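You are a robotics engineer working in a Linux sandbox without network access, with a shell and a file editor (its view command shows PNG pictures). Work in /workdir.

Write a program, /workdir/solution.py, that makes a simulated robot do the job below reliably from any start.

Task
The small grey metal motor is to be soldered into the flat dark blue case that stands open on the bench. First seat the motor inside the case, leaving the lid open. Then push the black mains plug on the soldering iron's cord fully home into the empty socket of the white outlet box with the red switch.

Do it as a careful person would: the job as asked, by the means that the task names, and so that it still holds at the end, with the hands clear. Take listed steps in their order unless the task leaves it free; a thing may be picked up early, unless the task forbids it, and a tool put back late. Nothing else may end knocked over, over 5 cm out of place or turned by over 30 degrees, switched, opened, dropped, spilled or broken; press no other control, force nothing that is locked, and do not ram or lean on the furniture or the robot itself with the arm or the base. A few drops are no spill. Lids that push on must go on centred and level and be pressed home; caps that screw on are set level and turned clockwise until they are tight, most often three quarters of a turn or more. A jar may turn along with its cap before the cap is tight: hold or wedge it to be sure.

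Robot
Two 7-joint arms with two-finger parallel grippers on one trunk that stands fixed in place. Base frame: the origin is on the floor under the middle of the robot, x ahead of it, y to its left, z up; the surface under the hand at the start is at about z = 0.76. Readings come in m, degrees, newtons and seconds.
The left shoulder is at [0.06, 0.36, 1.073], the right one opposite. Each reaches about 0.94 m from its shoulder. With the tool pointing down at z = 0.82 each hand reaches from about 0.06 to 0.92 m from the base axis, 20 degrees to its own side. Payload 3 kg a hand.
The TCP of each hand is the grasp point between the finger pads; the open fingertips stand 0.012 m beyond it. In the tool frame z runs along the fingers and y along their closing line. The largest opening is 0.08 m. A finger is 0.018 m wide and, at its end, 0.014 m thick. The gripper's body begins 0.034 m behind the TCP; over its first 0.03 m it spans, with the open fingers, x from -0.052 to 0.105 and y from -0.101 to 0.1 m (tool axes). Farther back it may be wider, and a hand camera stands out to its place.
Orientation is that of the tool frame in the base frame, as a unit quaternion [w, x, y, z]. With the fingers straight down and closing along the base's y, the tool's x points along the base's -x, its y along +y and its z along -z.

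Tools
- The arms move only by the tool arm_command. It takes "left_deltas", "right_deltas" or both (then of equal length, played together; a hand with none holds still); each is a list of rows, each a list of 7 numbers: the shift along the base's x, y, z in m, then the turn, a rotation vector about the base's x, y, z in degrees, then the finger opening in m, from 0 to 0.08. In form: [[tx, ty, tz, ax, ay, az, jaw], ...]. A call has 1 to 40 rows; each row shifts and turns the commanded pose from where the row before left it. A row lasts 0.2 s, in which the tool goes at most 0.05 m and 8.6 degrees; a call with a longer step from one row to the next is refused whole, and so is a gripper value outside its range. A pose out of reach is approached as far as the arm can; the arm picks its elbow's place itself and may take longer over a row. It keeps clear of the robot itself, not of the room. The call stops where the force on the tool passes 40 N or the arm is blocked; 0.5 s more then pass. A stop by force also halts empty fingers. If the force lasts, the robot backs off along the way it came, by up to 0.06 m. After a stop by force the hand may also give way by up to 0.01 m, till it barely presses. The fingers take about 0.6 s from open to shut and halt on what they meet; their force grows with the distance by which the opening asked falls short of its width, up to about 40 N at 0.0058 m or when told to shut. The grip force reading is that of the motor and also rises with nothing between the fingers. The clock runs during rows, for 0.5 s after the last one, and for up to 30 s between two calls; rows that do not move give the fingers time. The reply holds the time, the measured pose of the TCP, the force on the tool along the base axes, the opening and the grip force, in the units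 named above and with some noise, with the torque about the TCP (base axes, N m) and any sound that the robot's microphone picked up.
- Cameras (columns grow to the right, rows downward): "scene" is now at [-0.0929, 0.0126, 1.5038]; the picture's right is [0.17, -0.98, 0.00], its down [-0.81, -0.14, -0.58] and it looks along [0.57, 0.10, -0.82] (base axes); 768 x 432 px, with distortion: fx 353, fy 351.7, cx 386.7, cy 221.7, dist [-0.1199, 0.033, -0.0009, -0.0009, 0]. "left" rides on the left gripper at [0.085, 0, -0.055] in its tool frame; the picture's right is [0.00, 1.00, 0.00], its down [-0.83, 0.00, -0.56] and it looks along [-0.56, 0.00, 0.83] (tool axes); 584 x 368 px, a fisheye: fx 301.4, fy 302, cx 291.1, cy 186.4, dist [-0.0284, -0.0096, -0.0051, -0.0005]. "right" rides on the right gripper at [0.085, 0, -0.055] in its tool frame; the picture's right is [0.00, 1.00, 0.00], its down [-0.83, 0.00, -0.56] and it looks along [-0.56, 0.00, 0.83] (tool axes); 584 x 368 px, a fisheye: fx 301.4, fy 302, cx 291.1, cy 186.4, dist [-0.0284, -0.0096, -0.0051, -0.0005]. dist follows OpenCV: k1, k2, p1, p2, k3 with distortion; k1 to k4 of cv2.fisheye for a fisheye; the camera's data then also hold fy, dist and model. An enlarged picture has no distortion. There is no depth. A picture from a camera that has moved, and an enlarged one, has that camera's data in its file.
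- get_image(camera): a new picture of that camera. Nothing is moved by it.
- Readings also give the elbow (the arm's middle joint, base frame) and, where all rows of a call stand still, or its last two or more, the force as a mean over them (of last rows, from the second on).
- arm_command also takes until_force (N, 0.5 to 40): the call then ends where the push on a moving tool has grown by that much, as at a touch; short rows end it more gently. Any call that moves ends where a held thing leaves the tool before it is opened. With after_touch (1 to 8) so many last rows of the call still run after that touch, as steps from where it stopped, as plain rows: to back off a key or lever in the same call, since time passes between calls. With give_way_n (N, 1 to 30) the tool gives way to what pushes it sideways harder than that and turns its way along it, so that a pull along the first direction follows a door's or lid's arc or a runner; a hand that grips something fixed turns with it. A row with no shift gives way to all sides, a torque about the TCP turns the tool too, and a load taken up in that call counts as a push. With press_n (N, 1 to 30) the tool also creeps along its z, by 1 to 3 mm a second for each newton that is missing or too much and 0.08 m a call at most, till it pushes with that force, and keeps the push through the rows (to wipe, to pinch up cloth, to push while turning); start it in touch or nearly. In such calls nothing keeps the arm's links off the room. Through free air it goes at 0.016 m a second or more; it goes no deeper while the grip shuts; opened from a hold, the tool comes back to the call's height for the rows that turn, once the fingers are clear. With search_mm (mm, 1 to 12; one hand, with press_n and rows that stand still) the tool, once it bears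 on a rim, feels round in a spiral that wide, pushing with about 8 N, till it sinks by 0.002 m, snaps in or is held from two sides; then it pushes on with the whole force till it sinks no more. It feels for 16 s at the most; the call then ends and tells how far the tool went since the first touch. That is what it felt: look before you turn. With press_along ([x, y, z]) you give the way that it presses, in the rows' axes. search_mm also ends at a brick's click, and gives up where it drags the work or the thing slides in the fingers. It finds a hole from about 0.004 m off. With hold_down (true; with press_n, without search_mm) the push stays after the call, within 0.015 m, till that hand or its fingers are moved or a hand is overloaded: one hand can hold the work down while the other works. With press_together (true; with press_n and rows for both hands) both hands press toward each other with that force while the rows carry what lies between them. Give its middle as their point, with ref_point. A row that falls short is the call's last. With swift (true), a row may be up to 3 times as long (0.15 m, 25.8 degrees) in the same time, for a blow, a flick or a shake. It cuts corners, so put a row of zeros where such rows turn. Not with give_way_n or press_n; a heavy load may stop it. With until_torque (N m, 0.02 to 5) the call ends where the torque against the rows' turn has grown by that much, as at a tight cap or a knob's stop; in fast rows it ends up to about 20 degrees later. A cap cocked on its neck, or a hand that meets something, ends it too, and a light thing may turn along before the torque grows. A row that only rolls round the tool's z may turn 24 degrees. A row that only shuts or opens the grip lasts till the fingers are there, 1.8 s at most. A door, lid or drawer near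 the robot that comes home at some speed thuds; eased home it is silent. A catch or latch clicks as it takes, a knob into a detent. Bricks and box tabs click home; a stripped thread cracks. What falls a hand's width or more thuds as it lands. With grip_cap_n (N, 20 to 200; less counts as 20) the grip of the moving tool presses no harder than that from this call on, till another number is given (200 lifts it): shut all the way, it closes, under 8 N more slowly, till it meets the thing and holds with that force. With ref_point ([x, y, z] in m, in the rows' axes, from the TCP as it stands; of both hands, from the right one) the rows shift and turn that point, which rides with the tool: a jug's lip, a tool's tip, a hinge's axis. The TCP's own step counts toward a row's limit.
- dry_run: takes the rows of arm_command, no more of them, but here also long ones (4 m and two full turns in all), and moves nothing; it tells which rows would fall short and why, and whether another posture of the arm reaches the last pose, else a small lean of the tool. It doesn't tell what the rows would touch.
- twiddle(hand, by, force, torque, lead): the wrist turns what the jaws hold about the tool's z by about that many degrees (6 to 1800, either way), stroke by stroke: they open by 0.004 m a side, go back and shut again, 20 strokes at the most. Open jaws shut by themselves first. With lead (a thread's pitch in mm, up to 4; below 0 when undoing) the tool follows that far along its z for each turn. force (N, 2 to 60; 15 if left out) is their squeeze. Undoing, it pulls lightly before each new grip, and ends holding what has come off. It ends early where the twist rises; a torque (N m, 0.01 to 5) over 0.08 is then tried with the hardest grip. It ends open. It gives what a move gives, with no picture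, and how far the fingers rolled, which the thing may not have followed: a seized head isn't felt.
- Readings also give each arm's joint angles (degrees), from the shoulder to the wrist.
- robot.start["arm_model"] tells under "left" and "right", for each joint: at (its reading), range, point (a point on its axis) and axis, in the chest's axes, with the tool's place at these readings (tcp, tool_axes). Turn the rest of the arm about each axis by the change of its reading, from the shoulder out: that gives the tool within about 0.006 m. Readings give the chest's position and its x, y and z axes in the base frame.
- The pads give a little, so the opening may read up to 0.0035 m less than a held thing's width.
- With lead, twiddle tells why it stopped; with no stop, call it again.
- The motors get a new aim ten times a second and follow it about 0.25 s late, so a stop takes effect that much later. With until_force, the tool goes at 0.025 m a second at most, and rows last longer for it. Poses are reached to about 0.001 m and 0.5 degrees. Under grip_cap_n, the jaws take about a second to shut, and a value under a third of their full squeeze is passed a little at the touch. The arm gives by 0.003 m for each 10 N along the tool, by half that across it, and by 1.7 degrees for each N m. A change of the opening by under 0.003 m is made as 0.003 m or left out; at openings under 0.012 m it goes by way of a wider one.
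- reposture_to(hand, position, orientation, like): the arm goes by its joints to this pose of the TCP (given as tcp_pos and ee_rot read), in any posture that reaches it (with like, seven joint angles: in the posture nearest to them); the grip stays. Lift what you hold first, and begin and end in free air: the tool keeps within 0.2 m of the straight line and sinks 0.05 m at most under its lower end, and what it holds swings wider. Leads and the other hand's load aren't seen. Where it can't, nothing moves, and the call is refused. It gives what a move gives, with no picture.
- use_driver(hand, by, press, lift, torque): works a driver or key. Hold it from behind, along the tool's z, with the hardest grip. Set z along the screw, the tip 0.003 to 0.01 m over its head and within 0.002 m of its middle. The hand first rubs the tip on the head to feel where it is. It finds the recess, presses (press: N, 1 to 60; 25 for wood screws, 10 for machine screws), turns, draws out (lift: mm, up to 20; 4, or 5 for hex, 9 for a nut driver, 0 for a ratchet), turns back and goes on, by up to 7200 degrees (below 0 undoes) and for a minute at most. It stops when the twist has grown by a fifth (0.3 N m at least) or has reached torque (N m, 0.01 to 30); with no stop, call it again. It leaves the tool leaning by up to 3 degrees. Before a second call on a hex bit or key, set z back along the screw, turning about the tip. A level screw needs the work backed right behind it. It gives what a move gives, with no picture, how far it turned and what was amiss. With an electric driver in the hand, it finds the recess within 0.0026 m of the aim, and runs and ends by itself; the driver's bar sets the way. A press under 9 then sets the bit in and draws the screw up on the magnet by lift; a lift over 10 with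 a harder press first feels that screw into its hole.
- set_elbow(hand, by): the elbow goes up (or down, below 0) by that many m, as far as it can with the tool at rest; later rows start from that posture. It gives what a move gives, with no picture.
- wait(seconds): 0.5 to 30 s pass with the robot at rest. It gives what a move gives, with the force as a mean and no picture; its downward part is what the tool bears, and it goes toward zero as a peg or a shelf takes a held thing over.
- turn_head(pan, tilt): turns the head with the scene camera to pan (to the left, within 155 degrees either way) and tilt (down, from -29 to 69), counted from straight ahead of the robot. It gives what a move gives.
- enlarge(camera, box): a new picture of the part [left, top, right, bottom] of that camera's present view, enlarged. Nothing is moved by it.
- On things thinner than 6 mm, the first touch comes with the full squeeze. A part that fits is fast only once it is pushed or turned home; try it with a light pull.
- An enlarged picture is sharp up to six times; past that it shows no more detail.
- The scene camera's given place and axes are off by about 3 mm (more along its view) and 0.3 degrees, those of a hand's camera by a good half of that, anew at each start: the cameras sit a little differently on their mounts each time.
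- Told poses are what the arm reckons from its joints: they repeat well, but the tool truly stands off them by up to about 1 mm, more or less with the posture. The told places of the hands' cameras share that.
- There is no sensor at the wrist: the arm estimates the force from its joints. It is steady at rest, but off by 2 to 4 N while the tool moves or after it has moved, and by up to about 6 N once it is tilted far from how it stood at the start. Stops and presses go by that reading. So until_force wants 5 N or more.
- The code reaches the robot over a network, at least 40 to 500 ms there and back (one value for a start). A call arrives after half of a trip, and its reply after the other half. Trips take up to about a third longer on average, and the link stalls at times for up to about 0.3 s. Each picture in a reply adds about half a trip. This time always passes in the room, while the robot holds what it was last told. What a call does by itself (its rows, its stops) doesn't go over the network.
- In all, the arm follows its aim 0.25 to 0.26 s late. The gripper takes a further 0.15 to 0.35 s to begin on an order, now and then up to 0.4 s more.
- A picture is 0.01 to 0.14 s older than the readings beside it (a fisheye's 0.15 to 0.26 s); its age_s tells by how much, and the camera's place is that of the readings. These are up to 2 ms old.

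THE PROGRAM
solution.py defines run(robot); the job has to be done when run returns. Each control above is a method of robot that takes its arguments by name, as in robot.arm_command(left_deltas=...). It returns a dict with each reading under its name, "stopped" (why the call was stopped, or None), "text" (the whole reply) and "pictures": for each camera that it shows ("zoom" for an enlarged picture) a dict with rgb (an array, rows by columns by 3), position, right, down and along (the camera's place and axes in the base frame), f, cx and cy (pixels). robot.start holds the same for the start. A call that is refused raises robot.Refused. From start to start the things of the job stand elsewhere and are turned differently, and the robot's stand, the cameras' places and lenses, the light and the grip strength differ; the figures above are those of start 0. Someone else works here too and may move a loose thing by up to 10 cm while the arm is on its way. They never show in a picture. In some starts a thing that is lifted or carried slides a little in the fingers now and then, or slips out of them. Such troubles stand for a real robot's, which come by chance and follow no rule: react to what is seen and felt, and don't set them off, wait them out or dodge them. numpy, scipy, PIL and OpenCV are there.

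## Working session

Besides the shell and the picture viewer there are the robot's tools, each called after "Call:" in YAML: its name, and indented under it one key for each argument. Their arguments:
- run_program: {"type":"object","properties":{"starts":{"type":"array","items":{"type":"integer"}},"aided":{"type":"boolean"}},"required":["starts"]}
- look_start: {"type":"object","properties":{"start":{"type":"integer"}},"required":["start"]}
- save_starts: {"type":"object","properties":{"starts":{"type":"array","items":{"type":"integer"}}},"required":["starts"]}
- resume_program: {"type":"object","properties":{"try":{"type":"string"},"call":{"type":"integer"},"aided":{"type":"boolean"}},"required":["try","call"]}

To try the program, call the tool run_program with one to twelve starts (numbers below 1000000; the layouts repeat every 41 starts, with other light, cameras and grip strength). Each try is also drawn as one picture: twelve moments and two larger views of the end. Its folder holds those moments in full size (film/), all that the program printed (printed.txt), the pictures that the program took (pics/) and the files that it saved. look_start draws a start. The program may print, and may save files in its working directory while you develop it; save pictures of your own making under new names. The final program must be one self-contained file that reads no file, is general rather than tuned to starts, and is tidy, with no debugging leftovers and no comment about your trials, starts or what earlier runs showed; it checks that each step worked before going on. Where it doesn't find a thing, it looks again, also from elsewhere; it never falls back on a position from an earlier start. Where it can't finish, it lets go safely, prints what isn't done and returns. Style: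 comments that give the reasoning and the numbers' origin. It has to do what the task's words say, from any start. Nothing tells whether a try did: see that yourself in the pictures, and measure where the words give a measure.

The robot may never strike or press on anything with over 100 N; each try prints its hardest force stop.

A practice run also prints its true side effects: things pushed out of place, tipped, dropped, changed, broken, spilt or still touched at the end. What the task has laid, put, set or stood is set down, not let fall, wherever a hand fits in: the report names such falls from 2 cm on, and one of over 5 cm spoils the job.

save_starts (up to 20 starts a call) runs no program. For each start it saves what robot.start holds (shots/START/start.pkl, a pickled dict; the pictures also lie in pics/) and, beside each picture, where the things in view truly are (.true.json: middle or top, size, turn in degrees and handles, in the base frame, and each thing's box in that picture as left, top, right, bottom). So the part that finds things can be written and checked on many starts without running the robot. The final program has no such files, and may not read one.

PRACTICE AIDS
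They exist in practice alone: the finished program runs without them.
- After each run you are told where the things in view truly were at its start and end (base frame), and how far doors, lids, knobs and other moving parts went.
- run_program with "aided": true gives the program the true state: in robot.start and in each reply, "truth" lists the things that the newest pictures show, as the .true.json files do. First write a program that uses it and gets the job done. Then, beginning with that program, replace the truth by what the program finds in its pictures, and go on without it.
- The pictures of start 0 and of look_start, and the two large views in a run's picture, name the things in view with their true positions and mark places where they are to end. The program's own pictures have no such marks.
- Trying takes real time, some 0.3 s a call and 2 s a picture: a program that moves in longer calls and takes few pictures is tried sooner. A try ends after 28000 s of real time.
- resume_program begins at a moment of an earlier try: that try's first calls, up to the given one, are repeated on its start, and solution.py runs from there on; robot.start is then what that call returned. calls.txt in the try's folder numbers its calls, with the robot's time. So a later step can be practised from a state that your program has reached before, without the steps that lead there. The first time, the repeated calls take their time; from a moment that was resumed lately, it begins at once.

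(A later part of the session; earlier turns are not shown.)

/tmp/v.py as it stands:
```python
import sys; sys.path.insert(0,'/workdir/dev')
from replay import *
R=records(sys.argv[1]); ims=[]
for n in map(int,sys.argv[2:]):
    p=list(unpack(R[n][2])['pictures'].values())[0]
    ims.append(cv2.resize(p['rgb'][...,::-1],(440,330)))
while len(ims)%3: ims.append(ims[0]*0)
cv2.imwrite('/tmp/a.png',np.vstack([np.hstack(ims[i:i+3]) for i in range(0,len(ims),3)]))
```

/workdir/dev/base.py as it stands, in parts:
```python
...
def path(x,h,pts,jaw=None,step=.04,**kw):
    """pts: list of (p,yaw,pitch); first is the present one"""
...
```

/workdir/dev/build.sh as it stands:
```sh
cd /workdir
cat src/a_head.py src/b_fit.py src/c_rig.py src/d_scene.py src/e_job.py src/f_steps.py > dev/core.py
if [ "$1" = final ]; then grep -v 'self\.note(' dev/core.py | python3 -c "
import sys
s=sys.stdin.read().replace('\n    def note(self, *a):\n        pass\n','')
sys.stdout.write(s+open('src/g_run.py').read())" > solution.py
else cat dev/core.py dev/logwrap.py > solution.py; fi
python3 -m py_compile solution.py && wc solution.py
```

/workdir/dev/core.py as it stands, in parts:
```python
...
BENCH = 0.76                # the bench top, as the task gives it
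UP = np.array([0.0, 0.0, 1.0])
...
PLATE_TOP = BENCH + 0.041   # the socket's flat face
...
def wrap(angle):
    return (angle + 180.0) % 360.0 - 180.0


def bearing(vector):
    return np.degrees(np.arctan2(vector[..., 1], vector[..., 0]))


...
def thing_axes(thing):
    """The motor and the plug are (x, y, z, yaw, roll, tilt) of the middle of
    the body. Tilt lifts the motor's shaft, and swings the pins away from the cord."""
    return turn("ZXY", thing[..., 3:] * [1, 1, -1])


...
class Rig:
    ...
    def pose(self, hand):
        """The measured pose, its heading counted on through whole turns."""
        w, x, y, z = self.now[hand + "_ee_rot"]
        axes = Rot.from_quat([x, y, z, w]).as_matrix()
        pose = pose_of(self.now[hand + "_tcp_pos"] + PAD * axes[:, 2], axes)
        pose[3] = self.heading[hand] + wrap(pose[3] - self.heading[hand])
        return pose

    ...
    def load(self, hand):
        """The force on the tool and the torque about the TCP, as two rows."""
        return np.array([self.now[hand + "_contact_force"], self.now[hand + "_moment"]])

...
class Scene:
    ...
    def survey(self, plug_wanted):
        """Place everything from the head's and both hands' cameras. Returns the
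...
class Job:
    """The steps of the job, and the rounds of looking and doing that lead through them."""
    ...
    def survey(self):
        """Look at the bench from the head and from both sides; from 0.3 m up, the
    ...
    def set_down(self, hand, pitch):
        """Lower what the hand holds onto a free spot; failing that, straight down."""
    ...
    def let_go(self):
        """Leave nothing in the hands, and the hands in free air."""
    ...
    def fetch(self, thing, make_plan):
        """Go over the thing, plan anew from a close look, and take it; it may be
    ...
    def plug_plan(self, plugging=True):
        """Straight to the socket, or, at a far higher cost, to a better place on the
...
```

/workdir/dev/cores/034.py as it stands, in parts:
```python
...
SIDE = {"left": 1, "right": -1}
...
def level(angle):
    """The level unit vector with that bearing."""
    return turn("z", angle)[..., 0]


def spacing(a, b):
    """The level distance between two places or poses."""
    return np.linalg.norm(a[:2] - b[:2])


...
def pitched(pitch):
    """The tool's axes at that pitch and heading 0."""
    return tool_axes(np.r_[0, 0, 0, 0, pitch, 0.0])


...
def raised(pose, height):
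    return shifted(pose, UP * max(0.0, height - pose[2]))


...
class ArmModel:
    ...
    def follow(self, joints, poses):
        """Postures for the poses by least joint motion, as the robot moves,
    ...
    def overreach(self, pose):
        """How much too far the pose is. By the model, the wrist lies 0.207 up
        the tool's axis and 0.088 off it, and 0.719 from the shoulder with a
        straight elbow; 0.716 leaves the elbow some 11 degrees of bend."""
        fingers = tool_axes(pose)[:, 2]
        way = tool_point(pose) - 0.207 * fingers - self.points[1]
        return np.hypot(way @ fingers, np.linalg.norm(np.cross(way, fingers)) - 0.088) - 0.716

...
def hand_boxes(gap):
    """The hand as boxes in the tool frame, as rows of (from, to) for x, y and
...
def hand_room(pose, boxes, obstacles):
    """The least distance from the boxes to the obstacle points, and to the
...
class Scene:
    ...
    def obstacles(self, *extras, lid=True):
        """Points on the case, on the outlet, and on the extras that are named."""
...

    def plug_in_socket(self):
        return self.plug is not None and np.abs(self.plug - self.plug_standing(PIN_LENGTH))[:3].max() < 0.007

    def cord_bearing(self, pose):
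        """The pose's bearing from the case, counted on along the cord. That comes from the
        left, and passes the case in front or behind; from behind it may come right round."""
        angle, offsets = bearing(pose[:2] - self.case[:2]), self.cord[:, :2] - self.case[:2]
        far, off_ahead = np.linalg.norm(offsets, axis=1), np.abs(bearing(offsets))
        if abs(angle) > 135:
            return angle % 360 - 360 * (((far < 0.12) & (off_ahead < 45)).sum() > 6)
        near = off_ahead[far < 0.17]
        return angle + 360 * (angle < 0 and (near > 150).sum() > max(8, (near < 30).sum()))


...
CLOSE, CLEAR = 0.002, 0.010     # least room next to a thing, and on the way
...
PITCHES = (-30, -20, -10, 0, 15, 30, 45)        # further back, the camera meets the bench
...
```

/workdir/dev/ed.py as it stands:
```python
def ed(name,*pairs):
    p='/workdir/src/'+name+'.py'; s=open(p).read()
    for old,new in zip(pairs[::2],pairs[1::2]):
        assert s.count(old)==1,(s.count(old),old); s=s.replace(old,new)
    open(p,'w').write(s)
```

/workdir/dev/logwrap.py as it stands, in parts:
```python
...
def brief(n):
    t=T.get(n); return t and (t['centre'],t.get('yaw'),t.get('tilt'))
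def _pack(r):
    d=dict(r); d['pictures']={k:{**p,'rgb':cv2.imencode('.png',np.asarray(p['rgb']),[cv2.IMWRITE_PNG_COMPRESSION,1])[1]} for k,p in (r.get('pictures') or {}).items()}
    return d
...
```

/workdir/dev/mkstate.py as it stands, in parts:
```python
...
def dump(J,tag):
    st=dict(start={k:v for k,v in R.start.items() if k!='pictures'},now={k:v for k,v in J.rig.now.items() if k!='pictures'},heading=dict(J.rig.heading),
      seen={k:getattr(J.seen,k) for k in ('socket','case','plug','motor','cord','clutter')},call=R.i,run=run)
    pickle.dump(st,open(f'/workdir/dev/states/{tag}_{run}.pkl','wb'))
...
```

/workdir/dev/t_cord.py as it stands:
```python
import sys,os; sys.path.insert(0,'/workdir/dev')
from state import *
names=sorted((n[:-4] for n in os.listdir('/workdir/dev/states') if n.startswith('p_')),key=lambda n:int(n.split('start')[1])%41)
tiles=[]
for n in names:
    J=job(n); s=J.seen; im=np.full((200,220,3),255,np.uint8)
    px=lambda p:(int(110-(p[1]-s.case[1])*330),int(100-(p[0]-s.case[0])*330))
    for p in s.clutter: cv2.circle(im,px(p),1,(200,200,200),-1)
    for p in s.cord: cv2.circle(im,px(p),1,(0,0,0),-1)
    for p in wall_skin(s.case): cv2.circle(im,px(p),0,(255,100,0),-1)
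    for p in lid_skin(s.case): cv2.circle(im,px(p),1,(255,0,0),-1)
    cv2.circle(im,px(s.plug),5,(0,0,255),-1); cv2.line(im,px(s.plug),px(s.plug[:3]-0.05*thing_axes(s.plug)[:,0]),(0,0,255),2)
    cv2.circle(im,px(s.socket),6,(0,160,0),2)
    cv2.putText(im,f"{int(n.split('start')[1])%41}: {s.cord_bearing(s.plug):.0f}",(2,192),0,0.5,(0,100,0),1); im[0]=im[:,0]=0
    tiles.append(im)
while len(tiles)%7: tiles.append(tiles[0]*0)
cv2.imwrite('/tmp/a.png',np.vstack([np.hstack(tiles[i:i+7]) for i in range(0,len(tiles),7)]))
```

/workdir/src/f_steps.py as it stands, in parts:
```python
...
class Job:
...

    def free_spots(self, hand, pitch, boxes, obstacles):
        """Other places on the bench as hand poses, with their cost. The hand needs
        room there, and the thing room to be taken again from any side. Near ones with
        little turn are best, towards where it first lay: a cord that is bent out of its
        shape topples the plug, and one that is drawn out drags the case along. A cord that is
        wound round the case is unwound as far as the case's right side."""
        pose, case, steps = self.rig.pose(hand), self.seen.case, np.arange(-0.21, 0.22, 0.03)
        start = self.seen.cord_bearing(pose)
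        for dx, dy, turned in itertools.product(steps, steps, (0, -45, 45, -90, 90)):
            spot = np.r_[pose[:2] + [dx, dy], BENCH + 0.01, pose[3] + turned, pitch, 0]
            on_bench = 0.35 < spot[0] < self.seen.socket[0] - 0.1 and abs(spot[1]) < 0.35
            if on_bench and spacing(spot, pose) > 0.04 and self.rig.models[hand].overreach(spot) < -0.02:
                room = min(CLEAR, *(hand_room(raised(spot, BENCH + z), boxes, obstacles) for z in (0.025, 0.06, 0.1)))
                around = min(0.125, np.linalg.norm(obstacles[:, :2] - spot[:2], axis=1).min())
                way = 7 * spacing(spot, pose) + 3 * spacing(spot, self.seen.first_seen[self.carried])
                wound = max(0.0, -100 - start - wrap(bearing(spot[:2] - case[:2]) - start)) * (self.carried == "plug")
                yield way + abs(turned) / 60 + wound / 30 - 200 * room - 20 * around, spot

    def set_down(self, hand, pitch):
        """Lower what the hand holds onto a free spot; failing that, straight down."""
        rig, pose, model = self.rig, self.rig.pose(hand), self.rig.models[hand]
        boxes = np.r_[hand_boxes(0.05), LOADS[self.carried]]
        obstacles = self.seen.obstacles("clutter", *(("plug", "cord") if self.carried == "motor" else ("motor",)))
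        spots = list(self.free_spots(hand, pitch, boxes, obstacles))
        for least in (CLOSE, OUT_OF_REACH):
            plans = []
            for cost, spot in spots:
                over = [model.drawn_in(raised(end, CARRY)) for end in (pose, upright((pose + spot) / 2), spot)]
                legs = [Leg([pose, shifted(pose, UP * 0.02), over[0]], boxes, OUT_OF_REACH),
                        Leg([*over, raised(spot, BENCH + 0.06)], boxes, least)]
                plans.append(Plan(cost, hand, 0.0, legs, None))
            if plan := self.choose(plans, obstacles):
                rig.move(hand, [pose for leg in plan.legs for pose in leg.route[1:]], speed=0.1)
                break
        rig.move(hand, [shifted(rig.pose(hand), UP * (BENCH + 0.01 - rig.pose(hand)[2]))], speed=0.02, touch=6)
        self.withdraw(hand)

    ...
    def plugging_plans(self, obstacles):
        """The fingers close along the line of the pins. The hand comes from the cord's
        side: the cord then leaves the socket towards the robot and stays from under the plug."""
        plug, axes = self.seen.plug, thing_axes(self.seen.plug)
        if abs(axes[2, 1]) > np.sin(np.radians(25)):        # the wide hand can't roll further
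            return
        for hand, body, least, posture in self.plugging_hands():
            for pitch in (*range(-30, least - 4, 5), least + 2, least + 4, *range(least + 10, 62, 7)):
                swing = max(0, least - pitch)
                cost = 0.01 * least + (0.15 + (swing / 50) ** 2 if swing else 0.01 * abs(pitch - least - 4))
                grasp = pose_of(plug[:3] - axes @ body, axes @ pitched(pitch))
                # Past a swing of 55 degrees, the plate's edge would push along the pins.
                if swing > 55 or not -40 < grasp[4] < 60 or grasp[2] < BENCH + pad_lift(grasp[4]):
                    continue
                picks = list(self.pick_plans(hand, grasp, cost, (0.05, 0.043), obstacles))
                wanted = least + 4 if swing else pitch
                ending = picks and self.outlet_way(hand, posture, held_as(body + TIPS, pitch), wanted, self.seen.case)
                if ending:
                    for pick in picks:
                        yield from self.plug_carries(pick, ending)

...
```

```bash
cd /workdir; sed -n 1,14p dev/exp3.py; python3 - <<'E'
import sys; sys.path.insert(0,'/workdir/dev')
from ed import ed
ed('f_steps','''itertools.product(SIDE, (-90, 90), PITCHES):
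            spot = plug[:3]''','''itertools.product(SIDE, (-90, 90), (*PITCHES, 58)):
            spot = plug[:3]''','''            tilt, release = min((1 - (pitched(angle) @ in_hand)[2, 2], angle) for angle in range(-30, 56, 5))
            cost = 3 + 3 * tilt + 0.01 * abs(pitch) + (hand_room(grasp, hand_boxes(0.056)[:6], cord) < 0)
''','''            tilt, release = min((np.hypot(*(pitched(angle) @ in_hand)[:2, 2]), angle) for angle in range(-30, 61, 5))
            cost = 3 + 4 * tilt + 0.01 * abs(pitch) + (hand_room(grasp, hand_boxes(0.056)[:6], cord) < 0)
''')
E
echo
```

```text
def _n(s,what,h,*a):
    rig=s.rig; t=T['soldering iron plug']; print(rig.pose(h)[:3].round(4),rig.pose(h)[4:].round(1),rig.aim[h][4].round(1),*[np.round(x,2) for x in a],t['centre'][2],t['tilt'],rig.snapped)
Job.note=_n
def run(robot):
    st=pickle.load(open('/workdir/shots/20/start.pkl','rb'))
    robot.start['arm_model']=st['arm_model']; robot.start.setdefault('truth',[])
    j=Job(robot); rig=j.rig; h='left'; rig.heading[h]=0; rig.jaw[h]=0; rig.aim[h]=rig.pose(h)
    rig.nudge(h,np.zeros(6)); pose=rig.pose(h); t=T['soldering iron plug']
    j.push(h,Held(tool_axes(pose).T@(np.array(t['centre'])-[0,0,.0215]-pose[:3]),40,0),rig.load(h)); j.note('',h,rig.load(h)[0])
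```

```bash
cd /workdir; python3 - <<'E'
import sys; sys.path.insert(0,'/workdir/dev')
from ed import ed
ed('f_steps','''            tilt, release = min((np.hypot(*(pitched(angle) @ in_hand)[:2, 2]), angle) for angle in range(-30, 61, 5))
            cost = 3 + 4 * tilt + 0.01 * abs(pitch) + (hand_room(grasp, hand_boxes(0.056)[:6], cord) < 0)
''','''            tilt, release = min((np.linalg.norm(pitched(at) @ in_hand[:, 2] - UP), at) for at in range(-30, 61, 5))
            cost = 3 + 4 * tilt + 0.01 * abs(pitch) + (hand_room(grasp, hand_boxes(0.056)[:6], cord) < 0)
''','''for z in (0.025, 0.06, 0.1)))''','''for z in (0.03, 0.06, 0.1)))''')
E
bash dev/build.sh; cat > dev/exp4.py <<'E'
def run(robot):
    st=pickle.load(open('/workdir/runs/034_start34/rec.pkl','rb'))[2]
    robot.start['arm_model']=st['arm_model']; robot.start.setdefault('truth',[])
    pickle.dump(('start',{},_pack(robot.start)),REC)
    J=Job(robot); J.rig.heading={'left':90,'right':-90}; J.motor_laid=True
    J.seen.socket=np.array([0.936,0.09,PLATE_TOP,0]); J.seen.head=np.array([-0.09,0,1.5]); J.seen.expected['plug']=np.array([0.78,-0.03,0.78])
    for (x,y,yaw) in VARIANTS:
        try:
            J.let_go(); J.survey(); p=J.seen.plug
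            if abs(thing_axes(p)[2,1])<0.42: print('stays',p.round(2)); break
            plan=J.fetch('plug',lambda:J.plug_plan(plugging=False)); p=J.seen.plug
            turned=wrap(yaw-bearing(thing_axes(p)[:,0]))
            J.free_spots=lambda hand,pitch,b,o:[(0,np.r_[x,y,BENCH+0.01,J.rig.pose(hand)[3]+turned,pitch,0])]
            _w=J.withdraw
            def w(h): print((x,y,yaw),'turned',round(turned),h,plan.grasp[3:5].round(),plan.aside,'held',brief('soldering iron plug'),end=' -> '); _w(h); print(brief('soldering iron plug'))
            J.withdraw=w; J.set_down(plan.hand,plan.aside); J.withdraw=_w
        except Setback as e: print('setback',e)
E
(cat dev/core.py dev/logwrap.py dev/exp4.py; echo "VARIANTS=[(0.72,0.0,210),(0.72,0.0,255),(0.72,0.0,165),(0.65,0.02,210),(0.65,0.02,165),(0.65,0.02,120)]") > solution.py
```

```text
 1868 12050 99683 solution.py
```

Call:
resume_program:
  try: "034_start34"
  call: 331
  aided: true

```text
start 34: the program ran to its end; ended at 556 s after 86 calls; force stops 0; side effects: none; picture: runs/035_start34/film.png
truly, at the start (base frame, m): small motor middle [0.475, 0.347, 0.77], turned -59.0 degrees; flat bit case middle [0.751, 0.132, 0.768], turned -64.0 degrees; soldering iron plug middle [0.644, 0.173, 0.781], turned 26.0 degrees; socket middle [0.935, 0.09, 0.79], turned -90.0 degrees; blue bottle cap middle [0.8, -0.245, 0.871], turned -90.0 degrees; white solvent dish middle [0.64, -0.24, 0.777], turned -90.0 degrees; steel parts dish middle [0.72, -0.13, 0.77], turned -90.0 degrees; alcohol bottle middle [0.8, -0.245, 0.818], turned -90.0 degrees; large screwdriver middle [0.76, 0.385, 0.771], turned -15.0 degrees; soldering iron cord middle [0.677, 0.321, 0.767]; spliced stiff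 wire middle [0.822, -0.144, 0.763], turned -82.0 degrees; wire nippers middle [0.758, 0.437, 0.767], turned 5.0 degrees; nipper handle middle [0.766, 0.39, 0.778], turned to 29.8 degrees (shut 0.0, open 30.0); bit case lid middle [0.732, 0.171, 0.816], turned to 95.0 degrees (shut 0.0, open 95.0); small screwdriver middle [0.783, 0.342, 0.767], turned -18.0 degrees; test lamp middle [0.89, -0.095, 0.784], turned -85.0 degrees
truly, at the end (base frame, m): small motor middle [0.763, 0.157, 0.775], turned -76.0 degrees; flat bit case middle [0.745, 0.157, 0.768], turned -75.0 degrees; soldering iron plug middle [0.722, -0.016, 0.775], turned 140.0 degrees; socket middle [0.935, 0.09, 0.79], turned -90.0 degrees; blue bottle cap middle [0.8, -0.245, 0.871], turned -90.0 degrees; bit case lid middle [0.734, 0.2, 0.816], turned to 95.0 degrees (shut 0.0, open 95.0); soldering iron cord middle [0.699, 0.304, 0.774]; steel parts dish middle [0.72, -0.13, 0.77], turned -90.0 degrees; large screwdriver middle [0.76, 0.385, 0.771], turned -15.0 degrees; white solvent dish middle [0.64, -0.24, 0.777], turned -90.0 degrees; nipper handle middle [0.766, 0.39, 0.778], turned to 29.8 degrees (shut 0.0, open 30.0); alcohol bottle middle [0.8, -0.245, 0.818], turned -90.0 degrees; small screwdriver middle [0.783, 0.342, 0.767], turned -18.0 degrees; wire nippers middle [0.758, 0.437, 0.767], turned 5.0 degrees; spliced stiff wire middle [0.822, -0.144, 0.763], turned -82.0 degrees; red test probe middle [0.82, 0.419, 0.77], turned -138.0 degrees
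truly, parts that move: nipper handle turns from 0 (shut) to 30 (open) degrees: 29.8 at the start, 29.8 to 29.8 on the way, 29.8 at the end; bit case lid turns from 0 (shut) to 95 (open) degrees: 95 at the start, 94.9 to 95 on the way, 95 at the end; iron temperature wheel turns from -125 (shut) to 125 (open) degrees: 25 at the start, 25 to 25 on the way, 25 at the end; tweezer leaf turns from 0 (shut) to 3 (open) degrees: 3.2 at the start, 3.2 to 3.2 on the way, 3.2 at the end; bench outlet switch turns from -12 (shut) to 12 (open) degrees: -12 at the start, -12 to -12 on the way, -12 at the end; cells drawer slides from 0 (shut) to 105 (open) mm: 0 at the start, 0 to 0 on the way, 0 at the end; capacitors drawer slides from 0 (shut) to 105 (open) mm: 0 at the start, 0 to 0 on the way, 0 at the end; relays drawer slides from 0 (shut) to 105 (open) mm: 0 at the start, 0 to 0 on the way, 0 at the end
(0.72, 0.0, 210) turned -9 right [-51.   0.] 60 held ([0.724, -0.007, 0.784], 120.0, 30) -> ([0.727, -0.025, 0.777], 80.0, 90)
(0.72, 0.0, 255) turned 53 right [-68. -20.] 60 held ([0.735, -0.005, 0.783], 164.0, 11) -> ([0.722, -0.016, 0.775], 140.0, 50)
stays [ 7.2000e-01 -2.0000e-02  7.8000e-01  2.3011e+02  2.1000e-01 -5.0140e+01]
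```

```bash
cd /workdir; (cat dev/core.py dev/logwrap.py dev/exp4.py; echo "VARIANTS=[(0.70,0.02,210),(0.72,0.02,165),(0.72,0.02,210),(0.72,0.02,210),(0.72,0.02,300),(0.65,0.02,230)]") > solution.py
```

```text
(no output)
```

Call:
resume_program:
  try: "034_start34"
  call: 331
  aided: true

```text
start 34: the program ran to its end; ended at 741 s after 212 calls; force stops 0; side effects: none; picture: runs/036_start34/film.png
truly, at the start (base frame, m): small motor middle [0.475, 0.347, 0.77], turned -59.0 degrees; flat bit case middle [0.751, 0.132, 0.768], turned -64.0 degrees; soldering iron plug middle [0.644, 0.173, 0.781], turned 26.0 degrees; socket middle [0.935, 0.09, 0.79], turned -90.0 degrees; blue bottle cap middle [0.8, -0.245, 0.871], turned -90.0 degrees; white solvent dish middle [0.64, -0.24, 0.777], turned -90.0 degrees; steel parts dish middle [0.72, -0.13, 0.77], turned -90.0 degrees; alcohol bottle middle [0.8, -0.245, 0.818], turned -90.0 degrees; large screwdriver middle [0.76, 0.385, 0.771], turned -15.0 degrees; soldering iron cord middle [0.677, 0.321, 0.767]; spliced stiff wire middle [0.822, -0.144, 0.763], turned -82.0 degrees; wire nippers middle [0.758, 0.437, 0.767], turned 5.0 degrees; nipper handle middle [0.766, 0.39, 0.778], turned to 29.8 degrees (shut 0.0, open 30.0); bit case lid middle [0.732, 0.171, 0.816], turned to 95.0 degrees (shut 0.0, open 95.0); small screwdriver middle [0.783, 0.342, 0.767], turned -18.0 degrees; test lamp middle [0.89, -0.095, 0.784], turned -85.0 degrees
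truly, at the end (base frame, m): small motor middle [0.763, 0.157, 0.775], turned -76.0 degrees; flat bit case middle [0.745, 0.157, 0.768], turned -75.0 degrees; soldering iron plug middle [0.647, 0.008, 0.775], turned 112.0 degrees; socket middle [0.935, 0.09, 0.79], turned -90.0 degrees; bit case lid middle [0.734, 0.2, 0.816], turned to 95.0 degrees (shut 0.0, open 95.0); steel parts dish middle [0.72, -0.13, 0.77], turned -90.0 degrees; spliced stiff wire middle [0.822, -0.144, 0.763], turned -82.0 degrees; white solvent dish middle [0.64, -0.24, 0.777], turned -90.0 degrees; test lamp middle [0.89, -0.095, 0.784], turned -85.0 degrees; blue bottle cap middle [0.8, -0.245, 0.871], turned -90.0 degrees; bench outlet switch middle [0.936, 0.024, 0.796], turned to -12.0 degrees (shut -12.0, open 12.0); soldering iron cord middle [0.686, 0.304, 0.773]; alcohol bottle middle [0.8, -0.245, 0.818], turned -90.0 degrees; small screwdriver middle [0.783, 0.342, 0.767], turned -18.0 degrees; nipper handle middle [0.766, 0.39, 0.778], turned to 29.8 degrees (shut 0.0, open 30.0); large screwdriver middle [0.76, 0.385, 0.771], turned -15.0 degrees
truly, parts that move: nipper handle turns from 0 (shut) to 30 (open) degrees: 29.8 at the start, 29.8 to 29.8 on the way, 29.8 at the end; bit case lid turns from 0 (shut) to 95 (open) degrees: 95 at the start, 95 to 95 on the way, 95 at the end; tweezer leaf turns from 0 (shut) to 3 (open) degrees: 3.2 at the start, 3.2 to 3.2 on the way, 3.2 at the end; bench outlet switch turns from -12 (shut) to 12 (open) degrees: -12 at the start, -12 to -12 on the way, -12 at the end; cells drawer slides from 0 (shut) to 105 (open) mm: 0 at the start, 0 to 0 on the way, 0 at the end; capacitors drawer slides from 0 (shut) to 105 (open) mm: 0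 at the start, 0 to 0 on the way, 0 at the end; salvage drawer slides from 0 (shut) to 105 (open) mm: 0 at the start, 0 to 0 on the way, 0 at the end; relays drawer slides from 0 (shut) to 105 (open) mm: 0 at the start, 0 to 0 on the way, 0 at the end
(0.7, 0.02, 210) turned -9 right [-51.   0.] 60 held ([0.705, 0.013, 0.784], 121.0, 30) -> ([0.704, -0.005, 0.777], 70.0, 90)
(0.72, 0.02, 165) turned -26 left [281. -10.] 60 held ([0.717, 0.009, 0.784], 74.0, 20) -> ([0.707, -0.017, 0.777], 76.0, 90)
(0.72, 0.02, 210) turned 12 right [-72. -10.] 60 held ([0.725, 0.01, 0.784], 120.0, 21) -> ([0.732, -0.02, 0.777], 81.0, 90)
(0.72, 0.02, 210) turned 8 right [-68. -20.] 60 held ([0.728, 0.006, 0.783], 119.0, 10) -> ([0.738, -0.028, 0.777], 85.0, 90)
(0.72, 0.02, 300) turned 92 right [-62. -30.] 60 held ([0.741, -0.027, 0.777], -95.0, 90) -> ([0.741, -0.027, 0.777], 98.0, 90)
(0.65, 0.02, 230) turned 22 right [-62. -20.] 60 held ([0.661, 0.011, 0.783], 139.0, 11) -> ([0.647, 0.008, 0.775], 112.0, 47)
```

```bash
cd /workdir; awk '/enlarge/{printf "%s ",$1}' runs/034_start157/calls.txt | tr ' ' '\n' | awk '$1>210 && $1<445' | tr '\n' ' '; python3 /tmp/v.py 034_start157 217 219 221 222 233 235 252 254 255 2>&1 | tail -1; grep -E "^[0-9]+ |push|plug_depth" runs/034_start157/log.txt | awk 'NR>0' | sed -n '/^236 /,/^256 /p' | sed -E 's/ +/ /g; s/M \([^)]*\)//; s/C \(.*//' | cut -c1-140
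```

```text
217 219 221 231 233 265 267 296 298 306 308 310 334 336 363 365 373 375 377 406 408 429 431 IndexError: list index out of range
236 408.8 l [0.9236 0.0903 0.8404] [ 0.6 50.6 0.2] [-1.5 -2.7 0.9] 0.0334  P ([0.935, 0.089, 0.827], -90.0, 1) 
237 410.1 l [0.9234 0.0908 0.8401] [ 0.4 50.6 -0. ] [-1.2 -2.3 1. ] 0.0334  P ([0.935, 0.09, 0.827], -90.0, 1) 
238 412.7 l [0.9236 0.0904 0.8287] [ 0.5 50.6 0.2] [-1.7 -2.2 2.4] 0.0334  P ([0.935, 0.09, 0.816], -90.0, 1) 
 push [-0.5 0.1 1.4] [0.06 0.03 0.05]
239 414.2 l [0.9233 0.0904 0.8283] [ 0.5 50.9 0.2] [-1.3 0.2 8.7] 0.0334  P ([0.935, 0.089, 0.816], -90.0, 1) 
 push [-0.1 2.5 7.7] [ 0.06 -0.1 0.04]
240 415.7 l [0.9233 0.0903 0.823 ] [ 0.3 50.9 0.1] [-0.1 -1.5 8.2] 0.0334  P ([0.935, 0.09, 0.81], -90.0, 0) 
 push [1.1 0.8 7.2] [ 0.13 -0.05 0.12]
241 417.2 l [0.9232 0.0904 0.8219] [ 0.4 50.9 -0. ] [ 0.4 -0.4 12.6] 0.0334  P ([0.935, 0.09, 0.809], -90.0, 0) 
 push [ 1.6 1.9 11.6] [ 0.11 -0.23 0.12]
242 418.7 l [0.9232 0.0906 0.8211] [ 0.4 50.9 0.1] [-4.2 2.6 18.5] 0.0334  P ([0.935, 0.09, 0.808], -90.0, 0) 
 push [-3. 4.9 17.5] [ 0.1 -0.23 0.1 ]
243 420.2 l [0.9232 0.0906 0.8208] [ 0.4 50.9 0.1] [-11.1 6.3 26.5] 0.0334  P ([0.935, 0.09, 0.808], -90.0, 0) 
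 push [-9.9 8.6 25.5] [ 0.3 -0.13 0.1 ]
244 421.6 l [0.9231 0.0906 0.8206] [ 0.5 51.3 -0.1] [-6.1 4.8 27. ] 0.0334  P ([0.935, 0.09, 0.808], -90.0, 0) 
 push [-4.9 7.1 26. ] [ 0.2 -0.2 0.1]
245 422.9 l [0.9232 0.0904 0.8202] [ 0.5 51.3 -0.1] [-8.5 7. 30.9] 0.0334  P ([0.935, 0.09, 0.808], -90.0, 0) 
 push [-7.3 9.3 29.9] [ 0.11 -0.19 0.14]
246 424.2 l [0.923 0.0905 0.82 ] [ 0.4 51.7 -0.2] [-3.9 4.4 32.7] 0.0334  P ([0.935, 0.09, 0.808], -90.0, 0) 
 push [-2.7 6.7 31.7] [ 0.18 -0.24 0.11]
247 425.7 l [0.9234 0.0905 0.8201] [ 0.1 51. -0.3] [-3.9 6.3 33.1] 0.0334  P ([0.935, 0.09, 0.808], -90.0, 0) 
 push [-2.7 8.6 32.1] [ 0.16 -0.3 0.15]
248 427.2 l [0.9239 0.0906 0.8203] [ 0.3 50.1 -0.5] [-7. 7.4 31.7] 0.0334  P ([0.935, 0.09, 0.807], -90.0, 1) 
 push [-5.8 9.7 30.7] [ 0. -0.48 0.1 ]
249 428.5 l [0.9237 0.0909 0.8201] [ 0.1 50.2 -0.9] [ 1. 5.1 31.5] 0.0334  P ([0.935, 0.09, 0.807], -90.0, 1) 
 push [ 2.2 7.4 30.5] [ 0.07 -0.54 0.17]
250 429.6 l [0.9238 0.0909 0.8201] [ 0.2 49.9 -0.9] [-3.3 3.3 21.1] 0.0334  P ([0.935, 0.09, 0.807], -90.0, 1) 
 push [-2.1 5.6 20.1] [ 0.09 -0.16 0.14]
251 431.1 l [0.9238 0.091 0.8202] [ 0.2 49.9 -1.1] [-6.6 1.2 9. ] 0.0334  P ([0.935, 0.09, 0.807], -90.0, 1) 
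 push [-5.4 3.5 8. ] [0.08 0.11 0.14]
252 432.6 l [0.9238 0.091 0.8202] [ 0.1 50.1 -1.1] [-13.8 5.6 17.5] 0.0334  P ([0.935, 0.09, 0.807], -90.0, 1) 
 push [-12.6 7.9 16.5] [0.08 0.2 0.14]
253 434.1 l [0.9237 0.091 0.8202] [ 0.2 50.1 -1.1] [-12.1 4.6 22.1] 0.0334  P ([0.935, 0.09, 0.807], -90.0, 1) 
 push [-10.9 6.9 21.1] [0.2 0.08 0.11]
254 435.6 l [0.9236 0.0911 0.8202] [ 0.2 50.4 -1.2] [-10. 5.4 27.5] 0.0334  P ([0.935, 0.09, 0.807], -90.0, 1) 
 push [-8.8 7.7 26.5] [0.24 0.06 0.13]
255 437.0 l [0.9238 0.0911 0.8201] [ 0.3 50.2 -1.3] [-14.2 7.7 30.9] 0.0334  P ([0.935, 0.09, 0.807], -90.0, 1) 
 push [-13. 10. 29.9] [ 0.26 -0.02 0.11]
256 438.3 l [0.9235 0.0913 0.8197] [ 0.1 50.3 -1.4] [-9.9 7.3 31. ] 0.0334  P ([0.935, 0.09, 0.807], -90.0, 1) 
```

```bash
cd /workdir; python3 /tmp/v.py 034_start157 219 221 233 265 267 308 310 336 431
```

```text
(no output)
```

View /tmp/a.png

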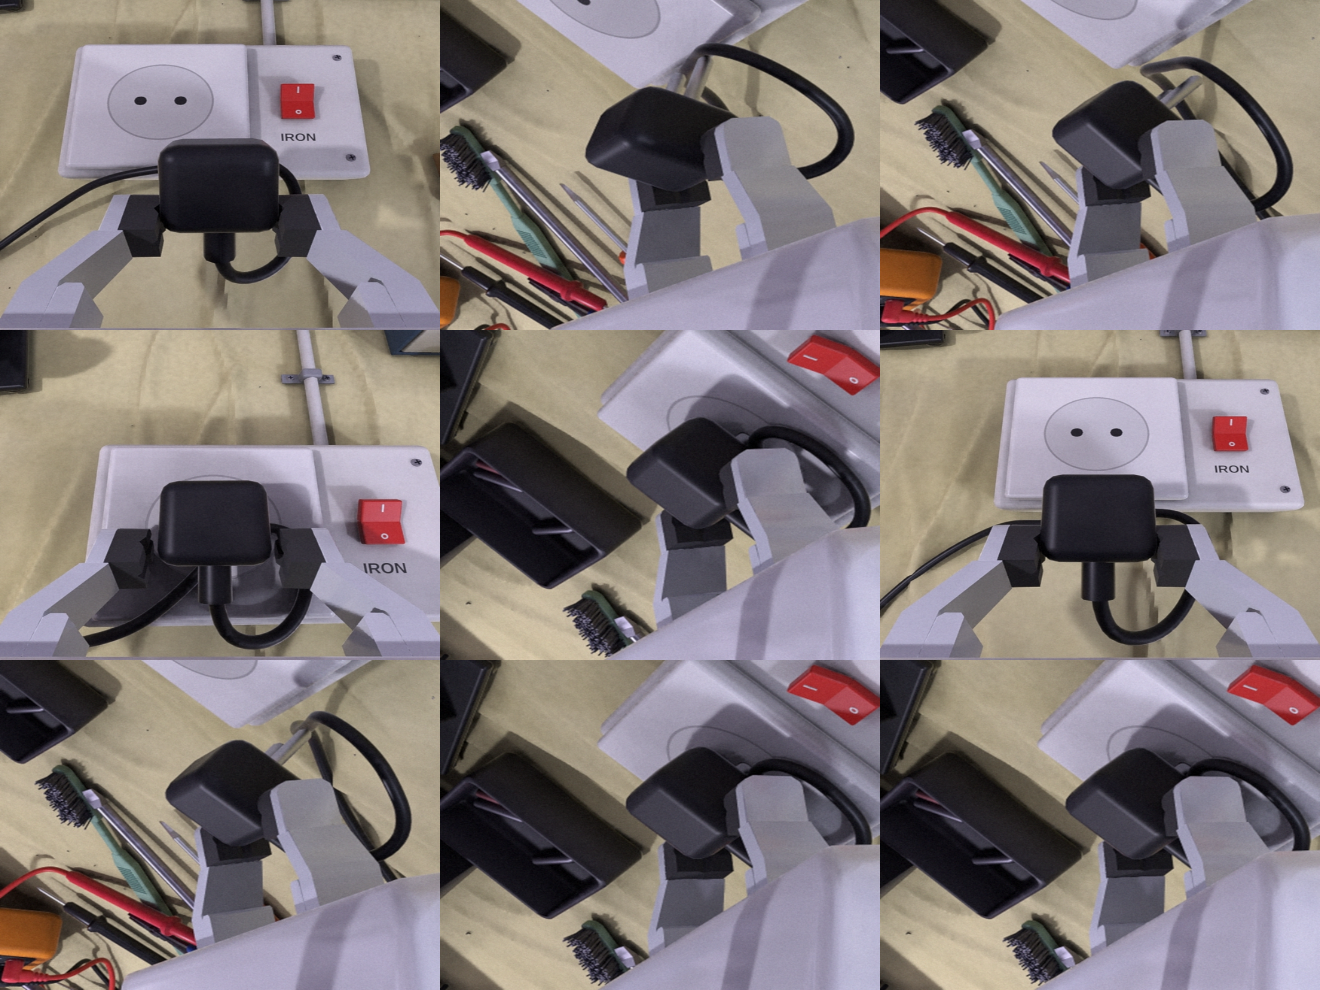

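```bash
cd /workdir; python3 - <<'E'
import sys; sys.path.insert(0,'/workdir/dev')
from ed import ed
s=open('/workdir/src/f_steps.py').read()
a=s.index('    def free_spots('); b=s.index('    def set_down(')
s=s[:a]+'''    def free_spots(self, hand, pitch, boxes, obstacles):
        """Other places on the bench as hand poses, with their cost. The hand needs
        room there, and the thing room to be taken again from any side. Near ones with
        little turn are best, towards where it first lay: a cord that is drawn out drags the
        case along. A bent one topples the plug, so a toppled plug is turned in line with it."""
        seen, pose, steps = self.seen, self.rig.pose(hand), np.arange(-0.21, 0.22, 0.03)
        root = seen.along_cord() if self.carried == "plug" and seen.plug_toppled() else None
        for dx, dy, turned in itertools.product(steps, steps, range(-90, 91, 30)):
            spot = np.r_[pose[:2] + [dx, dy], BENCH + 0.01, pose[3] + turned, pitch, 0]
            on_bench = 0.35 < spot[0] < seen.socket[0] - 0.1 and abs(spot[1]) < 0.35
            if on_bench and spacing(spot, pose) > 0.04 and self.rig.models[hand].overreach(spot) < -0.02:
                room = min(CLEAR, *(hand_room(raised(spot, BENCH + z), boxes, obstacles) for z in (0.03, 0.06, 0.1)))
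                around = min(0.125, np.linalg.norm(obstacles[:, :2] - spot[:2], axis=1).min())
                way = 7 * spacing(spot, pose) + 3 * spacing(spot, seen.first_seen[self.carried])
                bend = turned / 2
                if root is not None:
                    bend = wrap(bearing(thing_axes(seen.plug)[:, 0]) + turned - bearing(spot[:2] - root))
                yield way + abs(bend) / 30 - 200 * room - 20 * around, spot

'''+s[b:]
open('/workdir/src/f_steps.py','w').write(s)
ed('f_steps','''        if abs(axes[2, 1]) > np.sin(np.radians(25)):        # the wide hand can't roll further
''','''        if self.seen.plug_toppled():
''')
ed('d_scene','''    def plug_in_socket(self):
''','''    def plug_toppled(self):
        """Whether it has rolled sideways by more than the 25 degrees that the wide hand can follow."""
        return abs(thing_axes(self.plug)[2, 1]) > np.sin(np.radians(25))

    def plug_in_socket(self):
''','''    def cord_bearing(self, pose):
''','''    def along_cord(self):
        """The place 0.18 m along the cord from the plug, traced in steps of 2 cm;
        straight on where it doesn't show."""
        place, heading = self.plug[:2], bearing(-thing_axes(self.plug)[:, 0])
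        for _ in range(9):
            ahead = place + 0.03 * level(heading)[:2]
            near = self.cord[np.linalg.norm(self.cord[:, :2] - ahead, axis=1) < 0.025, :2]
            heading = bearing(np.r_[near, [ahead]].mean(0) - place)
            place = place + 0.02 * level(heading)[:2]
        return place

    def cord_bearing(self, pose):
''')
E
awk 'length>120' src/*.py; bash dev/build.sh
python3 - <<'E'
s=open('/workdir/dev/t_cord.py').read()
s=s.replace("    cv2.circle(im,px(s.socket)","    cv2.circle(im,px(s.along_cord()),4,(255,0,255),-1)\n    cv2.circle(im,px(s.socket)")
open('/workdir/dev/t_cord.py','w').write(s)
E
python3 dev/t_cord.py
```

```text
  1884  12123 100383 solution.py
```

View /tmp/a.png

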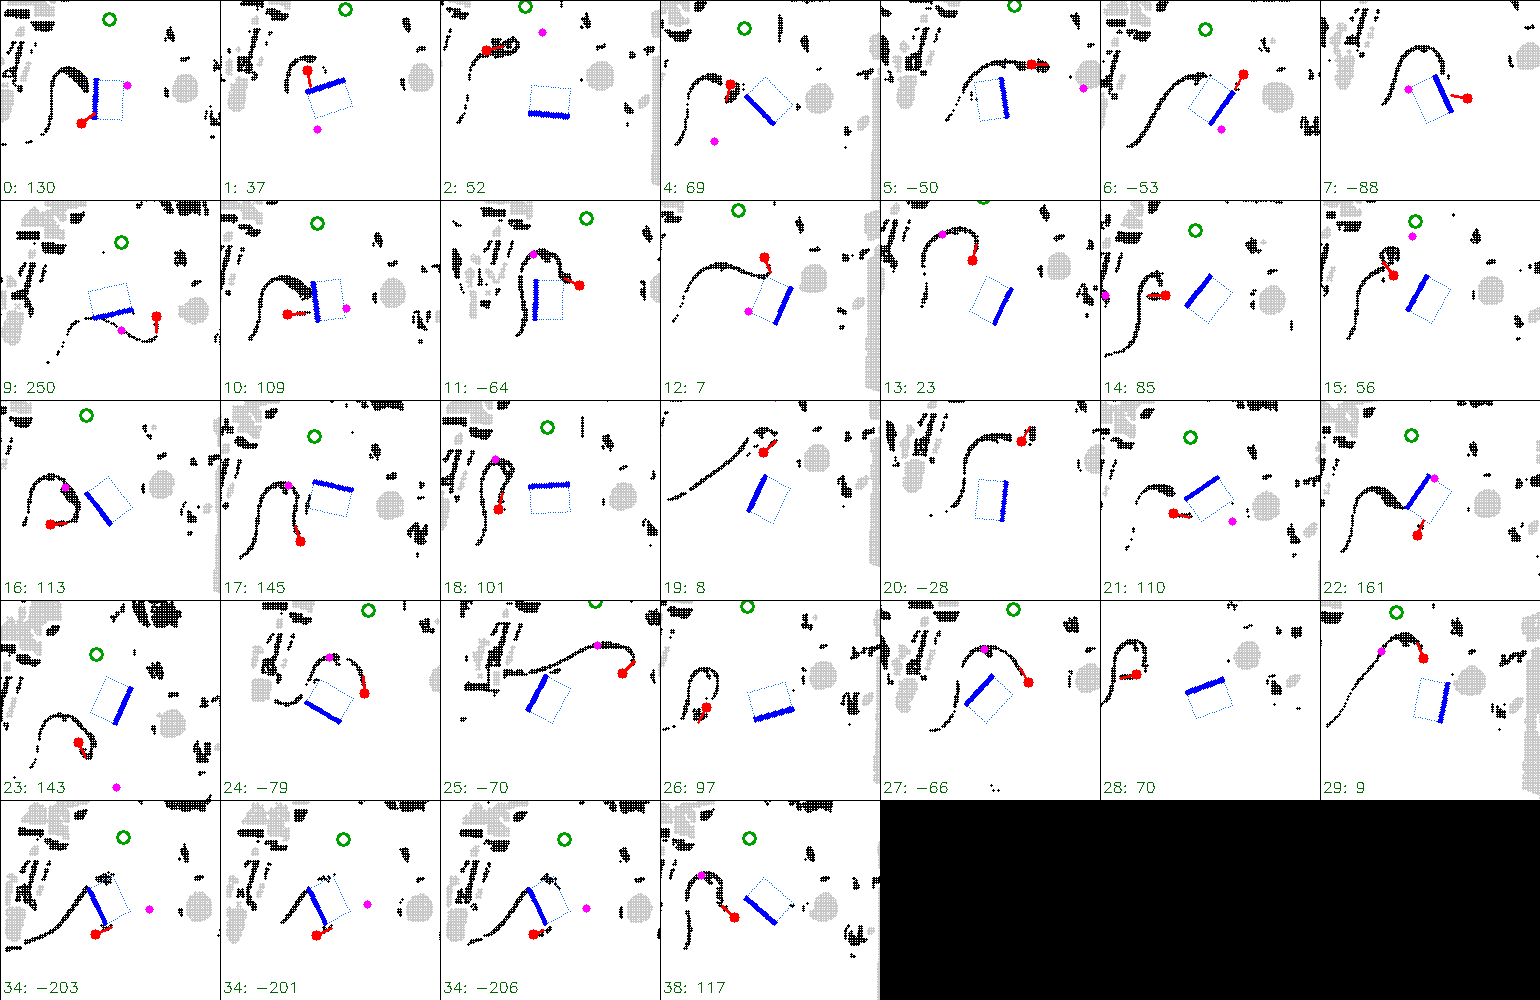

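```bash
cd /workdir; bash dev/build.sh; cp dev/core.py dev/cores/037.py
```

```text
  1884  12123 100383 solution.py
```

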